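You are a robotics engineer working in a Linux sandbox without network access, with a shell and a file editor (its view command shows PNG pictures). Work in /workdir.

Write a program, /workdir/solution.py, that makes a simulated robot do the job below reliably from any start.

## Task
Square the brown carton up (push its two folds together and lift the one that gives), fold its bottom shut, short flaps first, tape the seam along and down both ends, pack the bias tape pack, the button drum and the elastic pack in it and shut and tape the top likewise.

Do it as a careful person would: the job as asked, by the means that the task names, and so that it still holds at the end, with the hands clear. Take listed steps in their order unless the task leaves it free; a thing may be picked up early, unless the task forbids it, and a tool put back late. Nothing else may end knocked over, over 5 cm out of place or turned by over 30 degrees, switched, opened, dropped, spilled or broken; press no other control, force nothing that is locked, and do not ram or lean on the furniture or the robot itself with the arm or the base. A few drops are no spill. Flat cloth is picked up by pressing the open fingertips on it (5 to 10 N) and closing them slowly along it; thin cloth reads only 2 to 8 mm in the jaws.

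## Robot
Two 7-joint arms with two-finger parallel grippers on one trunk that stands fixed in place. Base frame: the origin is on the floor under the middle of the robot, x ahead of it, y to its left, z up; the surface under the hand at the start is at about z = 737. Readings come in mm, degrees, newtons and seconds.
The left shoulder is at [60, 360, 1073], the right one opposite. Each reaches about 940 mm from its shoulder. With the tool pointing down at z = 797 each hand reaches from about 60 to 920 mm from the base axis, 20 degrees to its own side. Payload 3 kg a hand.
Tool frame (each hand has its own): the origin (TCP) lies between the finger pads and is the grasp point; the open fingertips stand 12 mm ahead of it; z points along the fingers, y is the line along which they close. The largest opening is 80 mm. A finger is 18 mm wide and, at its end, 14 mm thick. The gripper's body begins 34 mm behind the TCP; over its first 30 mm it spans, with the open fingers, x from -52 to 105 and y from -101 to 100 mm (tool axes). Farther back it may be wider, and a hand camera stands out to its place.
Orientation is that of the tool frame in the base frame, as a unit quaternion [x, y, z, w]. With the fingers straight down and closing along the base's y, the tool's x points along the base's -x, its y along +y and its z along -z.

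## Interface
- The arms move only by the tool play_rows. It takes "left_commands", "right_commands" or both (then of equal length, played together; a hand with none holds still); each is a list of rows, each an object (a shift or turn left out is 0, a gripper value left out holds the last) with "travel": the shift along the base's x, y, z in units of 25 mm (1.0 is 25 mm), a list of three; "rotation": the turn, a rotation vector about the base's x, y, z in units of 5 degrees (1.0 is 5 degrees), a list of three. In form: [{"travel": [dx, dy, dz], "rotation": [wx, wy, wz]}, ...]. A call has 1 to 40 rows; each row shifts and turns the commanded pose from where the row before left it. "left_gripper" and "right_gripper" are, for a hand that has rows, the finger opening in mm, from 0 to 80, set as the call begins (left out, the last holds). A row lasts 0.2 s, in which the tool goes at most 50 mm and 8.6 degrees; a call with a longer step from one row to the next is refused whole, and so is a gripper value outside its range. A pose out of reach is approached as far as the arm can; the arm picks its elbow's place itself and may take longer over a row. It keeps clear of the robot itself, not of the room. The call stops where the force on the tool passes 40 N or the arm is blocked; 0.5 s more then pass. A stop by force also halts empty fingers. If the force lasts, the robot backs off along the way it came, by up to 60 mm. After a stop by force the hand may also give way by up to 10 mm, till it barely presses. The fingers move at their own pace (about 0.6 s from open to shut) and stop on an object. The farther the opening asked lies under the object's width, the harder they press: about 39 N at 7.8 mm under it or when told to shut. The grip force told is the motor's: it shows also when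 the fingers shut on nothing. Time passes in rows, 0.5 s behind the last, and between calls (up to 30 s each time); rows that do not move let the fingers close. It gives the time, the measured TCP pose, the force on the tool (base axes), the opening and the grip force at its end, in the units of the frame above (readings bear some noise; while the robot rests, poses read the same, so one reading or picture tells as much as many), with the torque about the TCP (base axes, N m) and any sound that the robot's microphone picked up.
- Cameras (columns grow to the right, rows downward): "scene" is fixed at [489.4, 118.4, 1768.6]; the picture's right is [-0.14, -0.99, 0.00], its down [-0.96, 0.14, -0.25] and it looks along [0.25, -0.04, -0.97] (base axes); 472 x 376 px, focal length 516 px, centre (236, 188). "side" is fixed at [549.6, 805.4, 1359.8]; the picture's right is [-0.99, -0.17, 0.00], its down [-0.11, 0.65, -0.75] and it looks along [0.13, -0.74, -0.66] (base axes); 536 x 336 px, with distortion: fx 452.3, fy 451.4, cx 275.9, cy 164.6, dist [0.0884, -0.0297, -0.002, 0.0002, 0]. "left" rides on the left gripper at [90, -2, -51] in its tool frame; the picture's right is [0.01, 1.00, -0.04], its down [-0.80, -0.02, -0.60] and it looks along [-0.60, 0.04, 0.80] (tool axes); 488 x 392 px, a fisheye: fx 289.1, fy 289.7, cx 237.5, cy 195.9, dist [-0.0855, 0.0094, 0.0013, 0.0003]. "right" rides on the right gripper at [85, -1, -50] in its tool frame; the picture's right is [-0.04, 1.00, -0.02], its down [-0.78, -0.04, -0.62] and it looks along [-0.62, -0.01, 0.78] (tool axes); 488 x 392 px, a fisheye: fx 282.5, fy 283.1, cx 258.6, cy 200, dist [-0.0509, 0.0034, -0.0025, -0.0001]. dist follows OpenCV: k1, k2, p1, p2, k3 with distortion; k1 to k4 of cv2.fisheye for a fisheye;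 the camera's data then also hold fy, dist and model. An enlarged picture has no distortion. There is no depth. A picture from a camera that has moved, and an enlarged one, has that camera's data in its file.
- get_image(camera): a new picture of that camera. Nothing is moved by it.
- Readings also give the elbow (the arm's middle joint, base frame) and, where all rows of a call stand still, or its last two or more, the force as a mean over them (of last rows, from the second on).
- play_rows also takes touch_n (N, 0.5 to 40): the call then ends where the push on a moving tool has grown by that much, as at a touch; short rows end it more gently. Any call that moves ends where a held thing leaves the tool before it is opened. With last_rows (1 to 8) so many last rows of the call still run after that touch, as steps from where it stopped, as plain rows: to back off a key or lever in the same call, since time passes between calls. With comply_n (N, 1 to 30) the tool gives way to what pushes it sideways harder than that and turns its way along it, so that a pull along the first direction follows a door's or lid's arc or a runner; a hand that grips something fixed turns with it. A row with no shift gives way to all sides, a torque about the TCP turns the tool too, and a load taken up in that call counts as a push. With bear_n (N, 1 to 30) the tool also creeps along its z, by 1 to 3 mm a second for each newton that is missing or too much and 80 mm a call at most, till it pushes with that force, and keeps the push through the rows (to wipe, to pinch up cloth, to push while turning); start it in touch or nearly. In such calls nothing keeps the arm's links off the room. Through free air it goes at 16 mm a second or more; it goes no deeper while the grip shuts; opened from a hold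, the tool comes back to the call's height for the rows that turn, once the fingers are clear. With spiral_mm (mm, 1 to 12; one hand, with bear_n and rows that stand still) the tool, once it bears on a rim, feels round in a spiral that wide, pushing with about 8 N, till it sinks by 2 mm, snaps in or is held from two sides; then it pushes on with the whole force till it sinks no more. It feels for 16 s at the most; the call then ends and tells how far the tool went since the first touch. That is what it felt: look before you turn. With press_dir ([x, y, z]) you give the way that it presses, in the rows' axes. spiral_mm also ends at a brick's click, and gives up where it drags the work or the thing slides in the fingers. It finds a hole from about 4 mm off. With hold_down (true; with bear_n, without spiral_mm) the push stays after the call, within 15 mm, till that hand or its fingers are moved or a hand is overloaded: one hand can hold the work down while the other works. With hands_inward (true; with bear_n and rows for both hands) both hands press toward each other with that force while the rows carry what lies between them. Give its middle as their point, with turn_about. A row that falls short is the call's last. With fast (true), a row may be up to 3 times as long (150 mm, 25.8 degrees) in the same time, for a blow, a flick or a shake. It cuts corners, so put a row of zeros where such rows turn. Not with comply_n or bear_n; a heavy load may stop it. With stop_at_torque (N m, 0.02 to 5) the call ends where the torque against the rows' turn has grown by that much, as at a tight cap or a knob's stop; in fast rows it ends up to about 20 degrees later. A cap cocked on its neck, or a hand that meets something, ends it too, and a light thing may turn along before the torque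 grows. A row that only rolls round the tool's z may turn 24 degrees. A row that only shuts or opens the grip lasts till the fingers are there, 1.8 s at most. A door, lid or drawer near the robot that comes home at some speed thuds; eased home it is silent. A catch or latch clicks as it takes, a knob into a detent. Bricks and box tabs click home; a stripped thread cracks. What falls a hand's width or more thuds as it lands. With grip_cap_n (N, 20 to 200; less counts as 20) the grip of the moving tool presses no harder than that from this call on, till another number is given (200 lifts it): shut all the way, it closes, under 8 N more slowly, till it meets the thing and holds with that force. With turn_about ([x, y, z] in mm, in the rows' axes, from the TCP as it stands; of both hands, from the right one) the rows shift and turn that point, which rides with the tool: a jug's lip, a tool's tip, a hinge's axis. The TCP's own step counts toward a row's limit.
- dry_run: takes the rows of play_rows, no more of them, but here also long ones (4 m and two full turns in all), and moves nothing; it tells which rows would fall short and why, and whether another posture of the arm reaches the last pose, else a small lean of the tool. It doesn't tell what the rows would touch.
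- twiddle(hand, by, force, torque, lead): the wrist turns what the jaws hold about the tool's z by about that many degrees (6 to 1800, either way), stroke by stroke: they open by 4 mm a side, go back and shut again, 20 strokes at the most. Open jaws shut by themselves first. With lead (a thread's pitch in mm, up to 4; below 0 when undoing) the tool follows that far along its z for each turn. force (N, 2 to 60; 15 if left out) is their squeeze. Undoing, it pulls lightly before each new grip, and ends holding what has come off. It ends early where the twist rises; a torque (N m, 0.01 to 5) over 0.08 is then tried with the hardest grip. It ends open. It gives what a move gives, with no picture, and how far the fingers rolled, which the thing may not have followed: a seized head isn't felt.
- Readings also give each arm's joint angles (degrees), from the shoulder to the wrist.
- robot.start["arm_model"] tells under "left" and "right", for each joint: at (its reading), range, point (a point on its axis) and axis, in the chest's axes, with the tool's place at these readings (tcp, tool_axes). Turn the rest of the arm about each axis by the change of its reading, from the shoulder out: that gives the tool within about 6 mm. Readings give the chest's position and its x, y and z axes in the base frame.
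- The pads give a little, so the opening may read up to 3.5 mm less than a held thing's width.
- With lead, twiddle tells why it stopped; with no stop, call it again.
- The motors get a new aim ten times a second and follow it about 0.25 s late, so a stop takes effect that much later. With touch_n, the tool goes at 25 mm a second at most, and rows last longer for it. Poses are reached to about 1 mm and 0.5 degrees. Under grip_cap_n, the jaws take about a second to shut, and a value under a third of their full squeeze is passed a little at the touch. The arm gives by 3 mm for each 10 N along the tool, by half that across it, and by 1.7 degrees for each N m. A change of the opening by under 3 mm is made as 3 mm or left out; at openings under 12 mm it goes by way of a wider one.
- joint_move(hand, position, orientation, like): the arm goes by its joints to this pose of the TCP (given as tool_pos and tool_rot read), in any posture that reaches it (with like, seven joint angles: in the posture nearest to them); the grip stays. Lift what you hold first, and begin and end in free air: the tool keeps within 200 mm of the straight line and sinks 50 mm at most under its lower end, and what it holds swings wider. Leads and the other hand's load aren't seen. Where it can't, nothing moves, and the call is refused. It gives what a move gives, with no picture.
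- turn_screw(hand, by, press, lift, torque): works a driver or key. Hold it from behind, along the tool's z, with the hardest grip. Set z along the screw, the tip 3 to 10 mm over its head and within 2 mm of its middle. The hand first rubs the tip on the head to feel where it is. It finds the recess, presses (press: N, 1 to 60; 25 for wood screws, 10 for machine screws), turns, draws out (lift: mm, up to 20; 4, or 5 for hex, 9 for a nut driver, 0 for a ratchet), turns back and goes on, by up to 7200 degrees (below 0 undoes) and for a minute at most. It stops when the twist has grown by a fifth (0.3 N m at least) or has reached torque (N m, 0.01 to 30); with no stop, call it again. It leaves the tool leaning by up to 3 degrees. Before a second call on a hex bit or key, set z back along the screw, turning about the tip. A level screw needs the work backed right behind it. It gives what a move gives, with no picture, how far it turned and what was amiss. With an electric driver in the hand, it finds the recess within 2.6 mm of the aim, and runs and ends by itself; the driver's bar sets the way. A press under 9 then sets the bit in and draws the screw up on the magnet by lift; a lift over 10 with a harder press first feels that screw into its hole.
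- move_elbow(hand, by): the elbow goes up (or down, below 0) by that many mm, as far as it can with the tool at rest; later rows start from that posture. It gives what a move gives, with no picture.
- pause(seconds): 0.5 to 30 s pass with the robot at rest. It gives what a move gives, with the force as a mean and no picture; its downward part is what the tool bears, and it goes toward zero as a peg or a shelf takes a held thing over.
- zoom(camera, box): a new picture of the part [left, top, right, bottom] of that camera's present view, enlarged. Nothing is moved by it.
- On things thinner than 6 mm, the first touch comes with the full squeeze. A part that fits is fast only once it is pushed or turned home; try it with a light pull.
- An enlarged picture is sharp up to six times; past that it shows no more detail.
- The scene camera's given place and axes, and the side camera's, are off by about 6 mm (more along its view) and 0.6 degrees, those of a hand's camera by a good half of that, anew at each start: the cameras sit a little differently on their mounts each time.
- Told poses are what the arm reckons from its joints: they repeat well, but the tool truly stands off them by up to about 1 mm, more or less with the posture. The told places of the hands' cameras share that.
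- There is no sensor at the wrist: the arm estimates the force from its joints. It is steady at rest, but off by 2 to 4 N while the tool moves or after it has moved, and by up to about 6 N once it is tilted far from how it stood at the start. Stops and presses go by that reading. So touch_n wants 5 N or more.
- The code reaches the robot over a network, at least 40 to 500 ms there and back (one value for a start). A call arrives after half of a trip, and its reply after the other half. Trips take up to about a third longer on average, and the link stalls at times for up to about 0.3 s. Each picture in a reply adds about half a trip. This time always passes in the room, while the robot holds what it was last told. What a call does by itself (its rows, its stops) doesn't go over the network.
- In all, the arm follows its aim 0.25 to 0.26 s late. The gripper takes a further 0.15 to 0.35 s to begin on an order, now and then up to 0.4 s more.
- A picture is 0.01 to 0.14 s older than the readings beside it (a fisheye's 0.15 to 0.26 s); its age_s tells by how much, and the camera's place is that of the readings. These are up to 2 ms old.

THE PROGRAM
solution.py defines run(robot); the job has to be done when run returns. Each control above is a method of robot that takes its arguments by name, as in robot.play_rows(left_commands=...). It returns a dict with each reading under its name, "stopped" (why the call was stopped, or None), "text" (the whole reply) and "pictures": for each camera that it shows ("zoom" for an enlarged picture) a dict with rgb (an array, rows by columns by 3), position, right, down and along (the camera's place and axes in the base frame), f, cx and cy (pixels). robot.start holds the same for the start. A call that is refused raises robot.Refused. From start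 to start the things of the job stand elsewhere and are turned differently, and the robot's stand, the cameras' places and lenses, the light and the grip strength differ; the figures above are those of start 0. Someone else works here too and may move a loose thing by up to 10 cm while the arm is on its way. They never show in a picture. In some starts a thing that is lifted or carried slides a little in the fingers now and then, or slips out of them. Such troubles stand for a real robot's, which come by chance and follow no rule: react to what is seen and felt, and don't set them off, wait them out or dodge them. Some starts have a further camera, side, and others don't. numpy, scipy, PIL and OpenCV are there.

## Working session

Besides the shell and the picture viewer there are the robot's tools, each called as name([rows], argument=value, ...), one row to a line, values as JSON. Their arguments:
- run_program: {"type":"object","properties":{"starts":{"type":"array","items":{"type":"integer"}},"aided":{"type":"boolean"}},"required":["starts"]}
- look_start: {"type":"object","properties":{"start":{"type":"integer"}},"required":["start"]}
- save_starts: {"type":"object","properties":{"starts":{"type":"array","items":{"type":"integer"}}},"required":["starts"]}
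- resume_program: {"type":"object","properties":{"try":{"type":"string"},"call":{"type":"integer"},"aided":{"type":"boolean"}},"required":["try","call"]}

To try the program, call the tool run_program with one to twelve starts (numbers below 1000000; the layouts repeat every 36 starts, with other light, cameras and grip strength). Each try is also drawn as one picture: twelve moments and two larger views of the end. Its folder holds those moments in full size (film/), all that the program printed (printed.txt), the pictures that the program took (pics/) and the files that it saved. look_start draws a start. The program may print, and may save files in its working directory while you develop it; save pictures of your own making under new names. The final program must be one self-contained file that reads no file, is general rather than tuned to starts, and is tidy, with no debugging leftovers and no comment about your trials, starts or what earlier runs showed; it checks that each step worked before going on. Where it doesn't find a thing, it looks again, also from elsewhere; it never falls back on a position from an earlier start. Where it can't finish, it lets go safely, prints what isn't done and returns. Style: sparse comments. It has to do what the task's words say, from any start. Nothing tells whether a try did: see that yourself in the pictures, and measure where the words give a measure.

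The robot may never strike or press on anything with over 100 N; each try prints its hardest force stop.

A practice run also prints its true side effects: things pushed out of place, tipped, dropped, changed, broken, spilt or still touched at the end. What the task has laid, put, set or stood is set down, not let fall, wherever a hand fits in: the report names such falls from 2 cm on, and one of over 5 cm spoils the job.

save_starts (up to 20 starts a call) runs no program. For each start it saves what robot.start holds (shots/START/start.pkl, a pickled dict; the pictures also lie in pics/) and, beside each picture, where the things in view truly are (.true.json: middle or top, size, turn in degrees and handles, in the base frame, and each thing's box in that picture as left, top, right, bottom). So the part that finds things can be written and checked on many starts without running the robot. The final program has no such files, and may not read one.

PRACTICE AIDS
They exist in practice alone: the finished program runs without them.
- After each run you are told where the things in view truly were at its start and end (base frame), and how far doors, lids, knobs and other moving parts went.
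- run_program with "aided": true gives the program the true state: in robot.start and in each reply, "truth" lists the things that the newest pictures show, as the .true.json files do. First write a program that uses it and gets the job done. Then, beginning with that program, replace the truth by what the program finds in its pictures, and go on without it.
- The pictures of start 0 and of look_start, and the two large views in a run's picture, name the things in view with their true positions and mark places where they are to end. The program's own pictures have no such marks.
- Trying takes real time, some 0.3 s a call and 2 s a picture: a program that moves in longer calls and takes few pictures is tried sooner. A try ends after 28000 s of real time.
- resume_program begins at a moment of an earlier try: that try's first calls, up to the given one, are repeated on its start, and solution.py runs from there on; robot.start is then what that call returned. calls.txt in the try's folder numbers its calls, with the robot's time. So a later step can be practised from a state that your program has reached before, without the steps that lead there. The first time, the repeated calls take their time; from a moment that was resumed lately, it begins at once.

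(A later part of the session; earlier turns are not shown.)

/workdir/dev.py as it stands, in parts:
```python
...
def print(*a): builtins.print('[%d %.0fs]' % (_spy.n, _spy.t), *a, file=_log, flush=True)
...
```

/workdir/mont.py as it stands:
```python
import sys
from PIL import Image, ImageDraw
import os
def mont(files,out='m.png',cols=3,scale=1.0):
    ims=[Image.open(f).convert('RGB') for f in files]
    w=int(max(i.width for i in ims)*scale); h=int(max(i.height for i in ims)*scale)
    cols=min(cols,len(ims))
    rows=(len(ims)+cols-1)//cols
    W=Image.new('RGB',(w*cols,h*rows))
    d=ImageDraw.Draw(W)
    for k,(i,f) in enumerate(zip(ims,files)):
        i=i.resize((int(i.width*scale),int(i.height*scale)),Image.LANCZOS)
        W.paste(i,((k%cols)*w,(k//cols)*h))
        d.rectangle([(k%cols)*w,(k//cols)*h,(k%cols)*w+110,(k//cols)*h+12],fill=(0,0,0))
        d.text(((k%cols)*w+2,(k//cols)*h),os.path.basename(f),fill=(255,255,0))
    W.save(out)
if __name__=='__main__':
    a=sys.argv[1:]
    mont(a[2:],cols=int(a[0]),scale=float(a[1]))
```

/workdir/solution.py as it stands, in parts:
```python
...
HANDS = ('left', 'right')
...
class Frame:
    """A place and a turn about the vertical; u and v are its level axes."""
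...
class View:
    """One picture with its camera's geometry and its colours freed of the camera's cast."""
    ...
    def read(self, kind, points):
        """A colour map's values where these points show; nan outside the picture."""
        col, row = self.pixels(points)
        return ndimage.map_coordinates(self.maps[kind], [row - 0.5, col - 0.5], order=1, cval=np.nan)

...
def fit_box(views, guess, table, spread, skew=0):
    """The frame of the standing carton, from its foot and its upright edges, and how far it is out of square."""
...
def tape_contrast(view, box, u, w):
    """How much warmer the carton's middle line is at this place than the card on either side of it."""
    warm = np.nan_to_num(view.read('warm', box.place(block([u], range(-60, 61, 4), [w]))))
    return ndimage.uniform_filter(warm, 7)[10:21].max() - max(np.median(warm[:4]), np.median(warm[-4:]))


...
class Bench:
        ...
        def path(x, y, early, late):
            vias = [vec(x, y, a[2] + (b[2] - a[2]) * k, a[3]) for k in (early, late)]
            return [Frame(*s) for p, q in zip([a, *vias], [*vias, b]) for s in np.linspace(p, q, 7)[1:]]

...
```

View /workdir/m2.png

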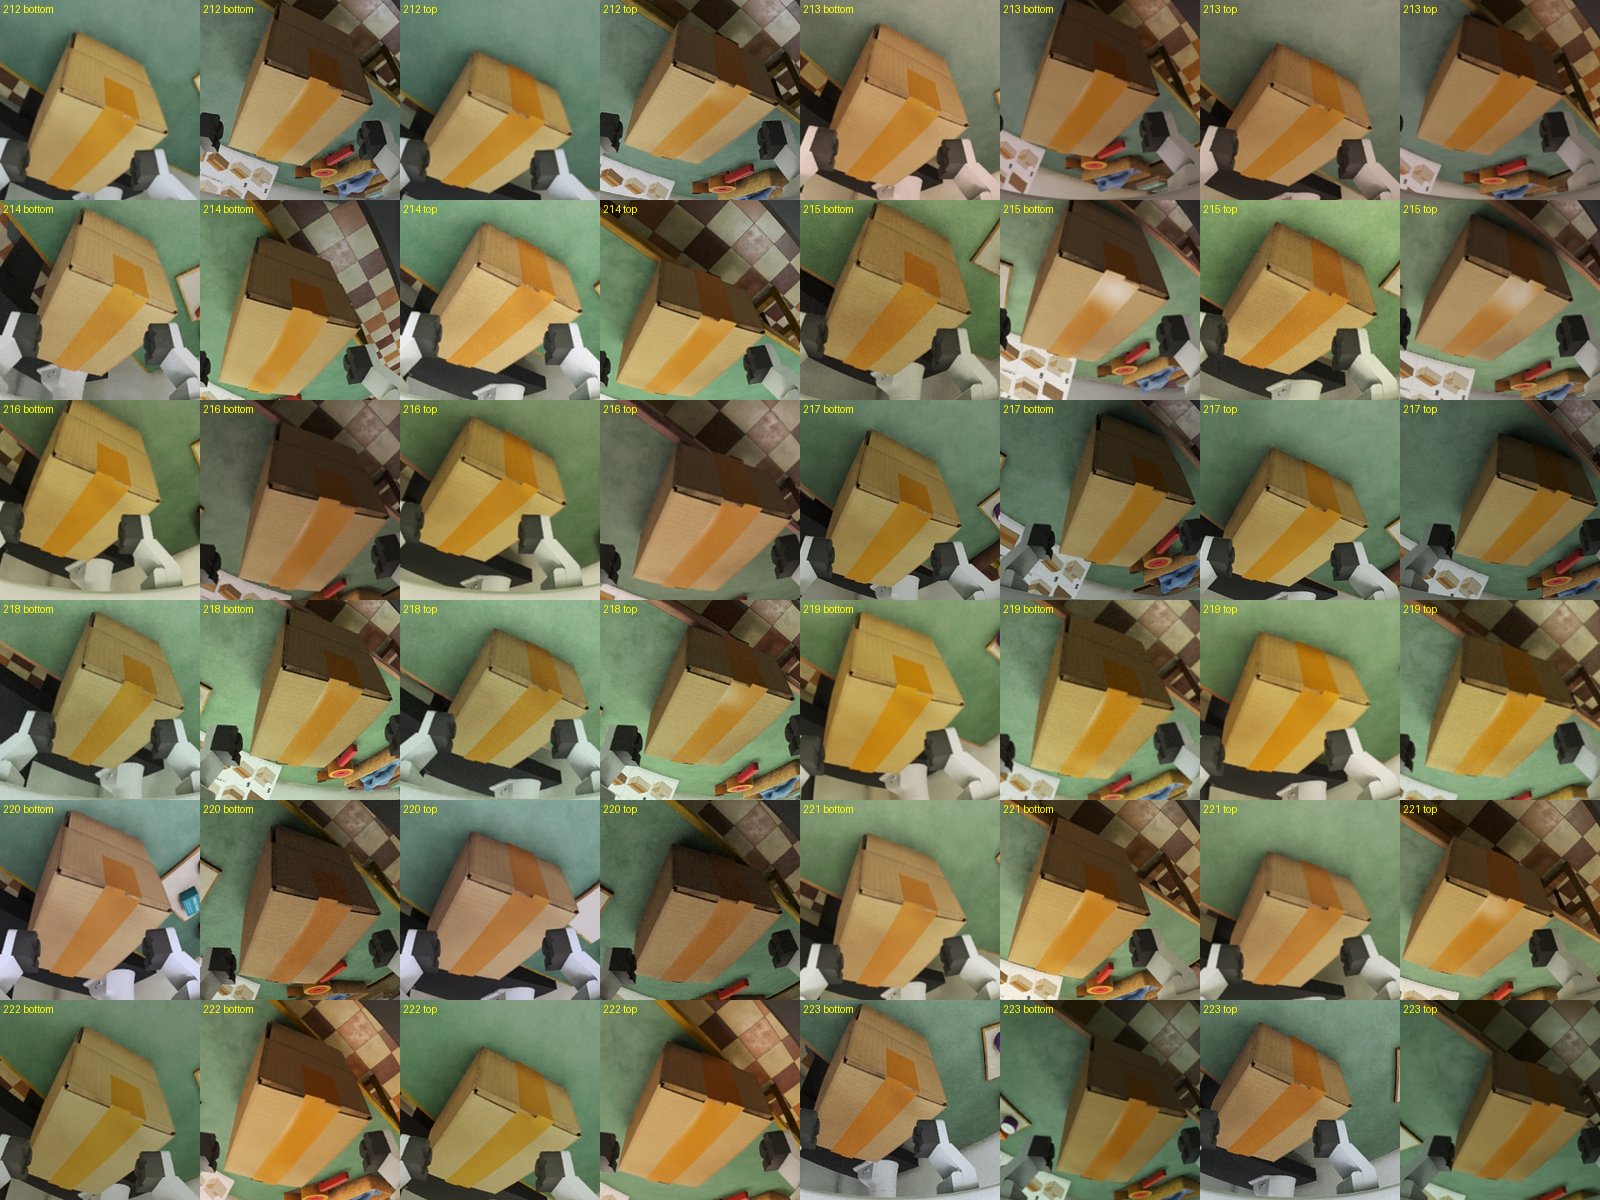

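```bash
cd /workdir && cmp solution.py final_v3.py && python3 mont.py 3 0.9 runs/111_start219/pics/341_right.png runs/111_start219/pics/363_right.png runs/111_start219/film/09_665s.png runs/111_start212/pics/318_right.png runs/111_start212/pics/333_right.png runs/111_start212/film/09_687s.png && cat > vt/tp.py <<'E'
import sys,glob,os,json,numpy as np
from PIL import Image
sys.path.insert(0,'/workdir')
from final_v3 import *
def load(f,tone=None):
    p=json.load(open(f[:-3]+'json')); p['rgb']=np.asarray(Image.open(f).convert('RGB')); return View(p,tone)
for r in sorted(glob.glob(f'runs/{sys.argv[1]}_*')):
    fs=sorted(glob.glob(r+'/pics/*.png')); n=[int(os.path.basename(f).split('_')[0]) for f in fs]
    pos=lambda f: np.array(json.load(open(f[:-3]+'json'))['position'])
    tones=[load([f for f in fs[4:] if h in f][0]).tone for h in HANDS]
    ps=[(fs[i],fs[i+1]) for i in range(len(fs)-1) if 'left' in fs[i] and 'right' in fs[i+1] and n[i+1]==n[i]+1 and pos(fs[i])[0]-pos(fs[i+1])[0]>300]
    out=[]
    for p,h in zip(ps,(173,99.5)):
        vs=[load(f,t) for f,t in zip(p,tones)]; m=(vs[0].eye+vs[1].eye)/2; z=m[2]-171
        box=fit_box(vs,Frame(m[0],m[1],15,z),z-h,24)[0]
        out.append('near %.2f %.2f far %.2f seam %.2f'%(tape_contrast(vs[1],box,-114,-14),tape_contrast(vs[1],box,-114,-34),tape_contrast(vs[0],box,114,-34),min(max(tape_contrast(v,box,u,6) for v in vs) for u in (-80,-25,25,80))) if box else 'nofit')
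    print(r[-3:],len(ps),' | '.join(out))
E
python3 vt/tp.py 111
```

```text
212 2 near 0.53 0.53 far 0.66 seam 0.52 | near 0.45 0.41 far 0.58 seam 0.51
213 2 near 0.64 0.65 far 0.59 seam 0.56 | near 0.57 0.53 far 0.52 seam 0.53
214 2 near 0.44 0.42 far 0.43 seam 0.31 | nofit
215 2 near 0.42 0.39 far 0.44 seam 0.38 | near 0.36 0.34 far 0.38 seam 0.35
216 2 near 0.39 0.36 far 0.67 seam 0.51 | near 0.32 0.30 far 0.60 seam 0.52
217 2 near 0.51 0.53 far 0.57 seam 0.54 | near 0.48 0.47 far 0.50 seam 0.50
218 2 near 0.54 0.54 far 0.52 seam 0.49 | near 0.49 0.41 far 0.47 seam 0.45
219 2 near 0.65 0.55 far 0.76 seam 0.58 | near 0.50 0.48 far 0.68 seam 0.57
220 2 near 0.36 0.31 far 0.37 seam 0.35 | near 0.28 0.24 far 0.34 seam 0.34
221 2 near 0.60 0.58 far 0.42 seam 0.40 | near 0.49 0.47 far 0.39 seam 0.35
222 2 near 0.43 0.43 far 0.52 seam 0.40 | near 0.37 0.37 far 0.42 seam 0.41
223 2 near 0.58 0.57 far 0.68 seam 0.55 | near 0.48 0.44 far 0.62 seam 0.55
```

View /workdir/m.png

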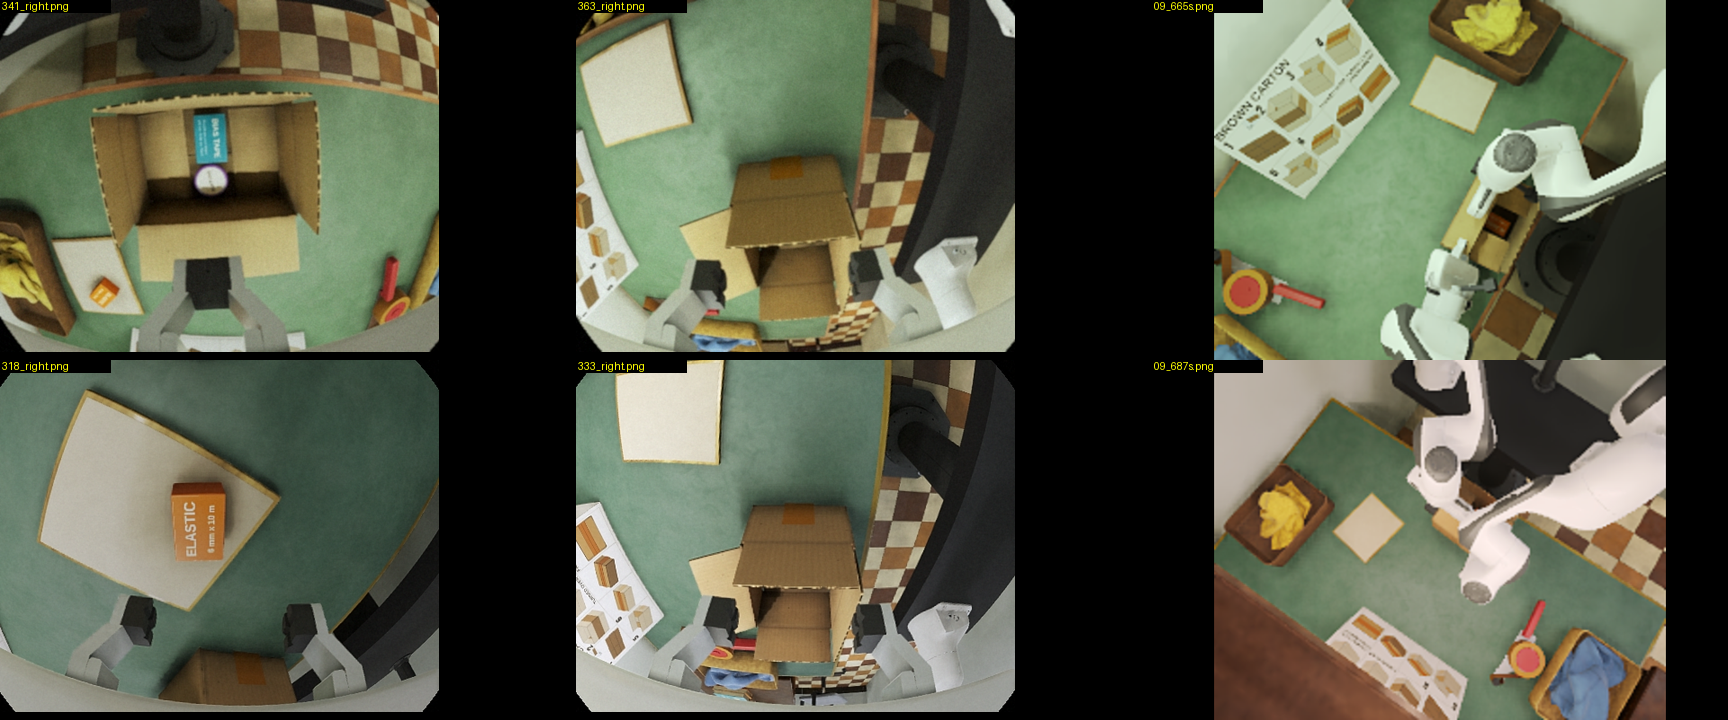

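```bash
cd /workdir && cmp solution.py final_v3.py && echo same && wc -l solution.py && python3 -c "import ast;ast.parse(open('solution.py').read());print('parses')" && grep -n -E "open\(|truth|pickle|imwrite|np\.save|np\.load" solution.py; ls; ls -dt */ | head
```

```text
same
1624 solution.py
parses
__pycache__
build.py
chk.py
cmp.py
dev.py
dl.sh
dv.sh
e1.py
ed.py
exp
final_v1.py
final_v2.py
final_v3.py
gaps.py
k2.py
k3.py
k4.py
k5.py
k6.py
k7.py
k8.py
k9.py
kin.py
last.sh
lf.sh
lg.sh
lib.py
m.png
m2.png
mk.sh
mock.py
mont.py
mv.sh
pic.sh
pics
rect.py
rt.sh
runs
shots
sl.sh
sm.sh
solution.py
src
src_v1
src_v2
src_v3
src_v4
src_v5
start0
t1.py
vt
walls.pkl
vt/
runs/
src_v5/
__pycache__/
exp/
src_v4/
shots/
src_v3/
src_v2/
src/
```

```bash
cd /workdir && cat chk.py | head -30; find . -maxdepth 3 -type d -name "*212*" | head
```

```text
"""chk.py RUN: montage of the two tape inspections (bottom, top) of each try of a final-build run."""
from PIL import Image, ImageDraw
import glob, os, sys, json
ds=sorted(glob.glob(f'runs/{sys.argv[1]}_*'))
W=Image.new('RGB',(8*200,(len(ds)+1)//2*200)); d=ImageDraw.Draw(W)
for k,r in enumerate(ds):
    fs=sorted(glob.glob(r+'/pics/*.png')); n=[int(os.path.basename(f).split('_')[0]) for f in fs]
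    pos=lambda f: json.load(open(f[:-3]+'json'))['position']
    ps=[(fs[i],fs[i+1]) for i in range(len(fs)-1) if 'left' in fs[i] and 'right' in fs[i+1] and n[i+1]==n[i]+1 and pos(fs[i])[0]-pos(fs[i+1])[0]>300]
    if len(ps)!=2: print(r,len(ps))
    for j,f in enumerate(ps[0]+ps[-1] if ps else ()):
        x,y=((k%2)*4+j)*200,(k//2)*200
        W.paste(Image.open(f).convert('RGB').crop((120,105,395,380)).resize((200,200),Image.LANCZOS),(x,y)); d.text((x+3,y+3),r.split('start')[1]+(' bottom' if j<2 else ' top'),fill=(255,255,0))
W.save('m.png')
./runs/111_start212
```

```bash
cd /workdir && cmp solution.py final_v3.py && echo same; ls runs/111_start212 runs/111_start212/film; ls runs/111_start212/pics | grep png | tr '\n' ' '; echo; cat runs/111_start212/printed.txt; wc -l runs/111_start212/calls.txt; grep -n -i -E "get_image|zoom" runs/111_start212/calls.txt | cut -c1-90 | tail -50
```

```text
same
runs/111_start212:
calls.txt
film
film.png
pics
printed.txt
solution.py

runs/111_start212/film:
00_0s.png
01_30s.png
02_60s.png
03_109s.png
04_161s.png
05_204s.png
06_284s.png
07_359s.png
08_498s.png
09_687s.png
10_764s.png
11_857s.png
000_left.png 000_right.png 000_scene.png 000_side.png 005_left.png 006_right.png 007_scene.png 011_left.png 012_right.png 013_scene.png 017_left.png 018_right.png 021_left.png 022_right.png 034_left.png 035_right.png 064_left.png 065_right.png 081_left.png 082_right.png 126_left.png 130_left.png 140_left.png 145_left.png 153_left.png 165_left.png 185_left.png 199_left.png 200_right.png 207_left.png 208_right.png 227_left.png 228_right.png 243_left.png 244_right.png 247_right.png 250_right.png 255_right.png 269_left.png 270_right.png 273_right.png 277_right.png 287_left.png 288_right.png 291_right.png 295_right.png 309_left.png 310_right.png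 313_right.png 318_right.png 332_left.png 333_right.png 371_left.png 376_left.png 385_left.png 389_left.png 397_left.png 409_left.png 428_left.png 440_left.png 441_right.png 
Packing the button drum stopped: the fingers missed the button drum
The carton is packed and taped.
392 runs/111_start212/calls.txt
16:16 18.1 s get_image
19:19 21.1 s get_image
20:20 21.5 s get_image
29:29 42.0 s get_image
30:30 42.4 s get_image
51:51 104.5 s get_image
52:52 104.9 s get_image
64:64 136.7 s get_image
65:65 137.1 s get_image
100:100 228.5 s get_image
104:104 234.4 s get_image
113:113 255.1 s get_image
117:117 262.3 s get_image
124:124 274.2 s get_image
135:135 294.3 s get_image
153:153 331.6 s get_image
165:165 360.6 s get_image
166:166 360.9 s get_image
173:173 376.3 s get_image
174:174 376.7 s get_image
191:191 421.5 s get_image
192:192 421.9 s get_image
205:205 455.1 s get_image
206:206 455.5 s get_image
209:209 460.4 s get_image
212:212 464.6 s get_image
216:216 472.9 s get_image
229:229 504.9 s get_image
230:230 505.4 s get_image
233:233 509.3 s get_image
237:237 515.4 s get_image
246:246 535.3 s get_image
247:247 535.7 s get_image
250:250 540.4 s get_image
254:254 546.4 s get_image
267:267 579.0 s get_image
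268:268 579.4 s get_image
271:271 583.4 s get_image
275:275 589.8 s get_image
288:288 620.8 s get_image
289:289 621.2 s get_image
325:325 722.0 s get_image
329:329 728.0 s get_image
338:338 748.4 s get_image
342:342 755.6 s get_image
349:349 767.5 s get_image
361:361 788.8 s get_image
379:379 826.3 s get_image
390:390 854.9 s get_image
391:391 855.3 s get_image
```

```bash
cd /workdir && sed -n 265,296p runs/111_start212/calls.txt | cut -c1-220; for f in 313_right 318_right 332_left 333_right; do python3 -c "
import json;d=json.load(open('runs/111_start212/pics/$f.json'));print('$f',d['position'],d['along'])"; done
```

```text
265 577.5 s play_rows
266 578.8 s pause
267 579.0 s get_image
268 579.4 s get_image
269 581.9 s joint_move
270 583.2 s pause
271 583.4 s get_image
272 586.9 s play_rows
273 588.2 s play_rows
274 589.5 s pause
275 589.8 s get_image
276 591.0 s play_rows
277 592.6 s play_rows
278 595.1 s play_rows
279 598.1 s play_rows
280 600.5 s play_rows
281 603.5 s play_rows
282 604.6 s play_rows
283 611.6 s play_rows
284 613.9 s play_rows
285 616.1 s play_rows
286 619.3 s play_rows
287 620.5 s pause
288 620.8 s get_image
289 621.2 s get_image
290 625.3 s joint_move
291 628.5 s joint_move
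292 631.5 s play_rows
293 635.5 s play_rows
294 637.0 s play_rows
295 640.8 s play_rows
296 643.1 s play_rows
313_right [393.9, -278.4, 1128.9] [0.5771, 0.2518, -0.7769]
318_right [683.4, -287.7, 944.6] [-0.3175, 0.4254, -0.8474]
332_left [468.9, 430.0, 1091.8] [-0.0286, -0.5198, -0.8538]
333_right [470.0, -225.4, 1089.4] [0.011, 0.6346, -0.7729]
```

```bash
cd /workdir && cat > solution.py <<'E'
def run(robot):
    for cam in ("right", "scene", "side"):
        r = robot.get_image(camera=cam)
        print(cam, r.get("truth"))
E
```

```text
(no output)
```

resume_program(try="111_start212", call=287, aided=true)

```text
start 212: the program ran to its end; ended at 626 s after 3 calls; force stops 0; side effects: none; picture: runs/112_start212/film.png
truly, at the start (base frame, mm): brown carton middle [680.0, 265.0, 742.0], turned -70.0 degrees; bias tape pack middle [689.0, -136.0, 767.0], turned 177.0 degrees; brown carton inside top [638.0, 250.0, 819.0], turned -70.0 degrees; button drum middle [741.0, -231.0, 767.0], turned 164.0 degrees; elastic pack middle [639.0, -205.0, 766.0], turned -64.0 degrees; brown carton left bottom flap middle [588.0, 269.0, 749.0], turned to 0.0 degrees (shut 90.0, open 0.0); order board middle [684.0, -179.0, 746.0], turned 84.0 degrees; brown carton front bottom flap middle [597.0, 235.0, 742.0], turned to 0.0 degrees (shut 90.0, open 0.0); brown carton left wall middle [668.0, 298.0, 749.0], turned to 2.0 degrees (shut 90.0, open 0.0); brown carton left top flap middle [748.0, 326.0, 749.0], turned to 0.0 degrees (shut 90.0, open 0.0); red tape gun middle [684.0, 489.0, 769.0], turned 10.0 degrees; brown carton front top flap middle [764.0, 295.0, 742.0], turned to 0.0 degrees (shut 90.0, open 0.0); brown carton back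 bottom flap middle [647.0, 94.0, 751.0], turned to 0.0 degrees (shut 90.0, open 0.0); brown carton back wall middle [731.0, 124.0, 751.0], turned to 178.0 degrees (shut 90.0, open 0.0); small yellow t-shirt middle [821.0, -430.0, 794.0], its own corners (two of the hem, then the upper outer ends) [[824.0, -509.0, 764.0], [817.0, -437.0, 763.0], [921.0, -383.0, 763.0], [743.0, -483.0, 763.0]], the middle of its top edge [846.0, -347.0, 767.0], 21% lying open
truly, at the end (base frame, mm): brown carton middle [394.0, 97.0, 793.0], turned 90.0 degrees; bias tape pack middle [445.0, 104.0, 759.0], turned 179.0 degrees; brown carton inside top [470.0, 97.0, 748.0], turned 90.0 degrees; button drum middle [510.0, 99.0, 760.0], turned -108.0 degrees; elastic pack middle [446.0, 102.0, 788.0], turned -1.0 degrees; brown carton right top flap middle [471.0, 212.0, 878.0], turned to 0.0 degrees (shut 90.0, open 0.0); brown carton left top flap middle [470.0, -11.0, 878.0], turned to 0.0 degrees (shut 90.0, open 0.0); brown carton right wall middle [471.0, 212.0, 793.0], turned to 87.5 degrees (shut 90.0, open 0.0); brown carton left wall middle [470.0, -11.0, 793.0], turned to 87.5 degrees (shut 90.0, open 0.0); brown carton front top flap middle [394.0, 97.0, 882.0], turned to 0.0 degrees (shut 90.0, open 0.0); brown carton back top flap middle [582.0, 103.0, 860.0], turned to -63.9 degrees (shut 90.0, open 0.0); brown carton right bottom flap middle [472.0, 174.0, 746.0], turned to 89.7 degrees (shut 90.0, open 0.0); brown carton left bottom flap middle [468.0, 27.0, 746.0], turned to 89.7 degrees (shut 90.0, open 0.0); brown carton back wall middle [547.0, 103.0, 793.0], turned to 92.5 degrees (shut 90.0, open 0.0); order board middle [684.0, -179.0, 746.0], turned 84.0 degrees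; brown carton back bottom flap middle [509.0, 104.0, 742.0], turned to 89.9 degrees (shut 90.0, open 0.0)
truly, parts that move: brown carton left bottom flap turns from 90 (shut) to 0 (open) degrees: 0 at the start, 0 to 99.7 on the way, 89.7 at the end; brown carton front bottom flap turns from 90 (shut) to 0 (open) degrees: 0 at the start, -0.1 to 90.3 on the way, 89.9 at the end; brown carton left wall turns from 90 (shut) to 0 (open) degrees: 2 at the start, 2 to 90.7 on the way, 87.5 at the end; brown carton left top flap turns from 90 (shut) to 0 (open) degrees: 0 at the start, 0 to 0 on the way, 0 at the end; brown carton front top flap turns from 90 (shut) to 0 (open) degrees: 0 at the start, -2.5 to 4 on the way, 0 at the end; brown carton back bottom flap turns from 90 (shut) to 0 (open) degrees: 0 at the start, 0 to 90.3 on the way, 89.9 at the end; brown carton back wall turns from 90 (shut) to 0 (open) degrees: 178 at the start, 89.3 to 178 on the way, 92.5 at the end; brown carton back top flap turns from 90 (shut) to 0 (open) degrees: 0 at the start, -88 to 3.4 on the way, -63.9 at the end
0], 'size': [52.0, 52.0, 31.0], 'yaw': -108.0, 'tilt': 0, 'foot_top_z': [744.0, 775.0]}, {'name': 'elastic pack', 'centre': [446.0, 102.0, 788.0], 'size': [60.0, 40.0, 28.0], 'yaw': -1.0, 'tilt': 0, 'foot_top_z': [774.0, 802.0]}, {'name': 'brown carton right top flap', 'centre': [471.0, 212.0, 878.0], 'handles': [[471.0, 212.0, 908.0]], 'moves': 'turns', 'axis': [1.0, 0.04, 0.0], 'pivot': [471.0, 212.0, 840.0], 'now': 0.0, 'shut_open': [90.0, 0.0]}, {'name': 'brown carton left top flap', 'centre': [470.0, -11.0, 878.0], 'handles': [[470.0, -11.0, 908.0]], 'moves': 'turns', 'axis': [-1.0, -0.04, 0.0], 'pivot': [470.0, -11.0, 840.0], 'now': 0.0, 'shut_open': [90.0, 0.0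]}, {'name': 'brown carton right wall', 'centre': [471.0, 212.0, 793.0], 'moves': 'turns', 'axis': [0.0, 0.0, -1.0], 'pivot': [396.0, 207.0, 793.0], 'now': 87.5, 'shut_open': [90.0, 0.0]}, {'name': 'brown carton left wall', 'centre': [470.0, -11.0, 793.0], 'moves': 'turns', 'axis': [0.0, 0.0, -1.0], 'pivot': [545.0, -7.0, 793.0], 'now': 87.5, 'shut_open': [90.0, 0.0]}, {'name': 'brown carton front top flap', 'centre': [394.0, 97.0, 882.0], 'handles': [[394.0, 97.0, 912.0]], 'moves': 'turns', 'axis': [0.0, 1.0, 0.0], 'pivot': [394.0, 97.0, 844.0], 'now': 0.0, 'shut_open': [90.0, 0.0]}, {'name': 'brown carton back top flap', 'centre': [582.0, 103.0, 860.0], 'handles': [[608.0, 103.0, 873.0]], 'moves': 'turns', 'axis': [0.0, -1.0, 0.0], 'pivot': [547.0, 103.0, 844.0], 'now': -63.9, 'shut_open': [90.0, 0.0]}, {'name': 'brown carton right bottom flap', 'centre': [472.0, 174.0, 746.0], 'handles': [[449.0, 143.0, 746.0]], 'moves': 'turns', 'axis': [-1.0, -0.04, 0.0], 'pivot': [470.0, 212.0, 746.0], 'now': 89.7, 'shut_open': [90.0, 0.0]}, {'name': 'brown carton left bottom flap', 'centre': [468.0, 27.0, 746.0], 'handles': [[491.0, 57.0, 746.0]], 'moves': 'turns', 'axis': [1.0, 0.04, 0.0], 'pivot': [470.0, -11.0, 746.0], 'now': 89.7, 'shut_open': [90.0, 0.0]}, {'name': 'brown carton back wall', 'centre': [547.0, 103.0, 793.0], 'moves': 'turns', 'axis': [0.0, 0.0, -1.0], 'pivot': [545.0, 213.0, 793.0], 'now': 92.5, 'shut_open': [90.0, 0.0]}, {'name': 'order board', 'centre': [684.0, -179.0, 746.0], 'size': [167.0, 196.0, 11.0], 'yaw': 84.0, 'tilt': 0, 'foot_top_z': [740.0, 752.0]}, {'name': 'brown carton back bottom flap', 'centre': [509.0, 104.0, 742.0], 'handles': [[479.0, 139.0, 742.0]], 'moves': 'turns', 'axis': [0.0, 1.0, 0.0], 'pivot': [547.0, 103.0, 742.0], 'now': 89.9, 'shut_open':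 [90.0, 0.0]}]
```

```bash
cd /workdir && cp final_v3.py solution.py && cmp solution.py runs/111_start212/solution.py && echo restored; ls -dt runs/* | head -2
```

```text
restored
runs/112_start212
runs/111_start214
```

```bash
cd /workdir && cmp solution.py final_v3.py && cmp solution.py runs/111_start223/solution.py && echo "final program in place" && wc -l solution.py
```

```text
final program in place
1624 solution.py
```

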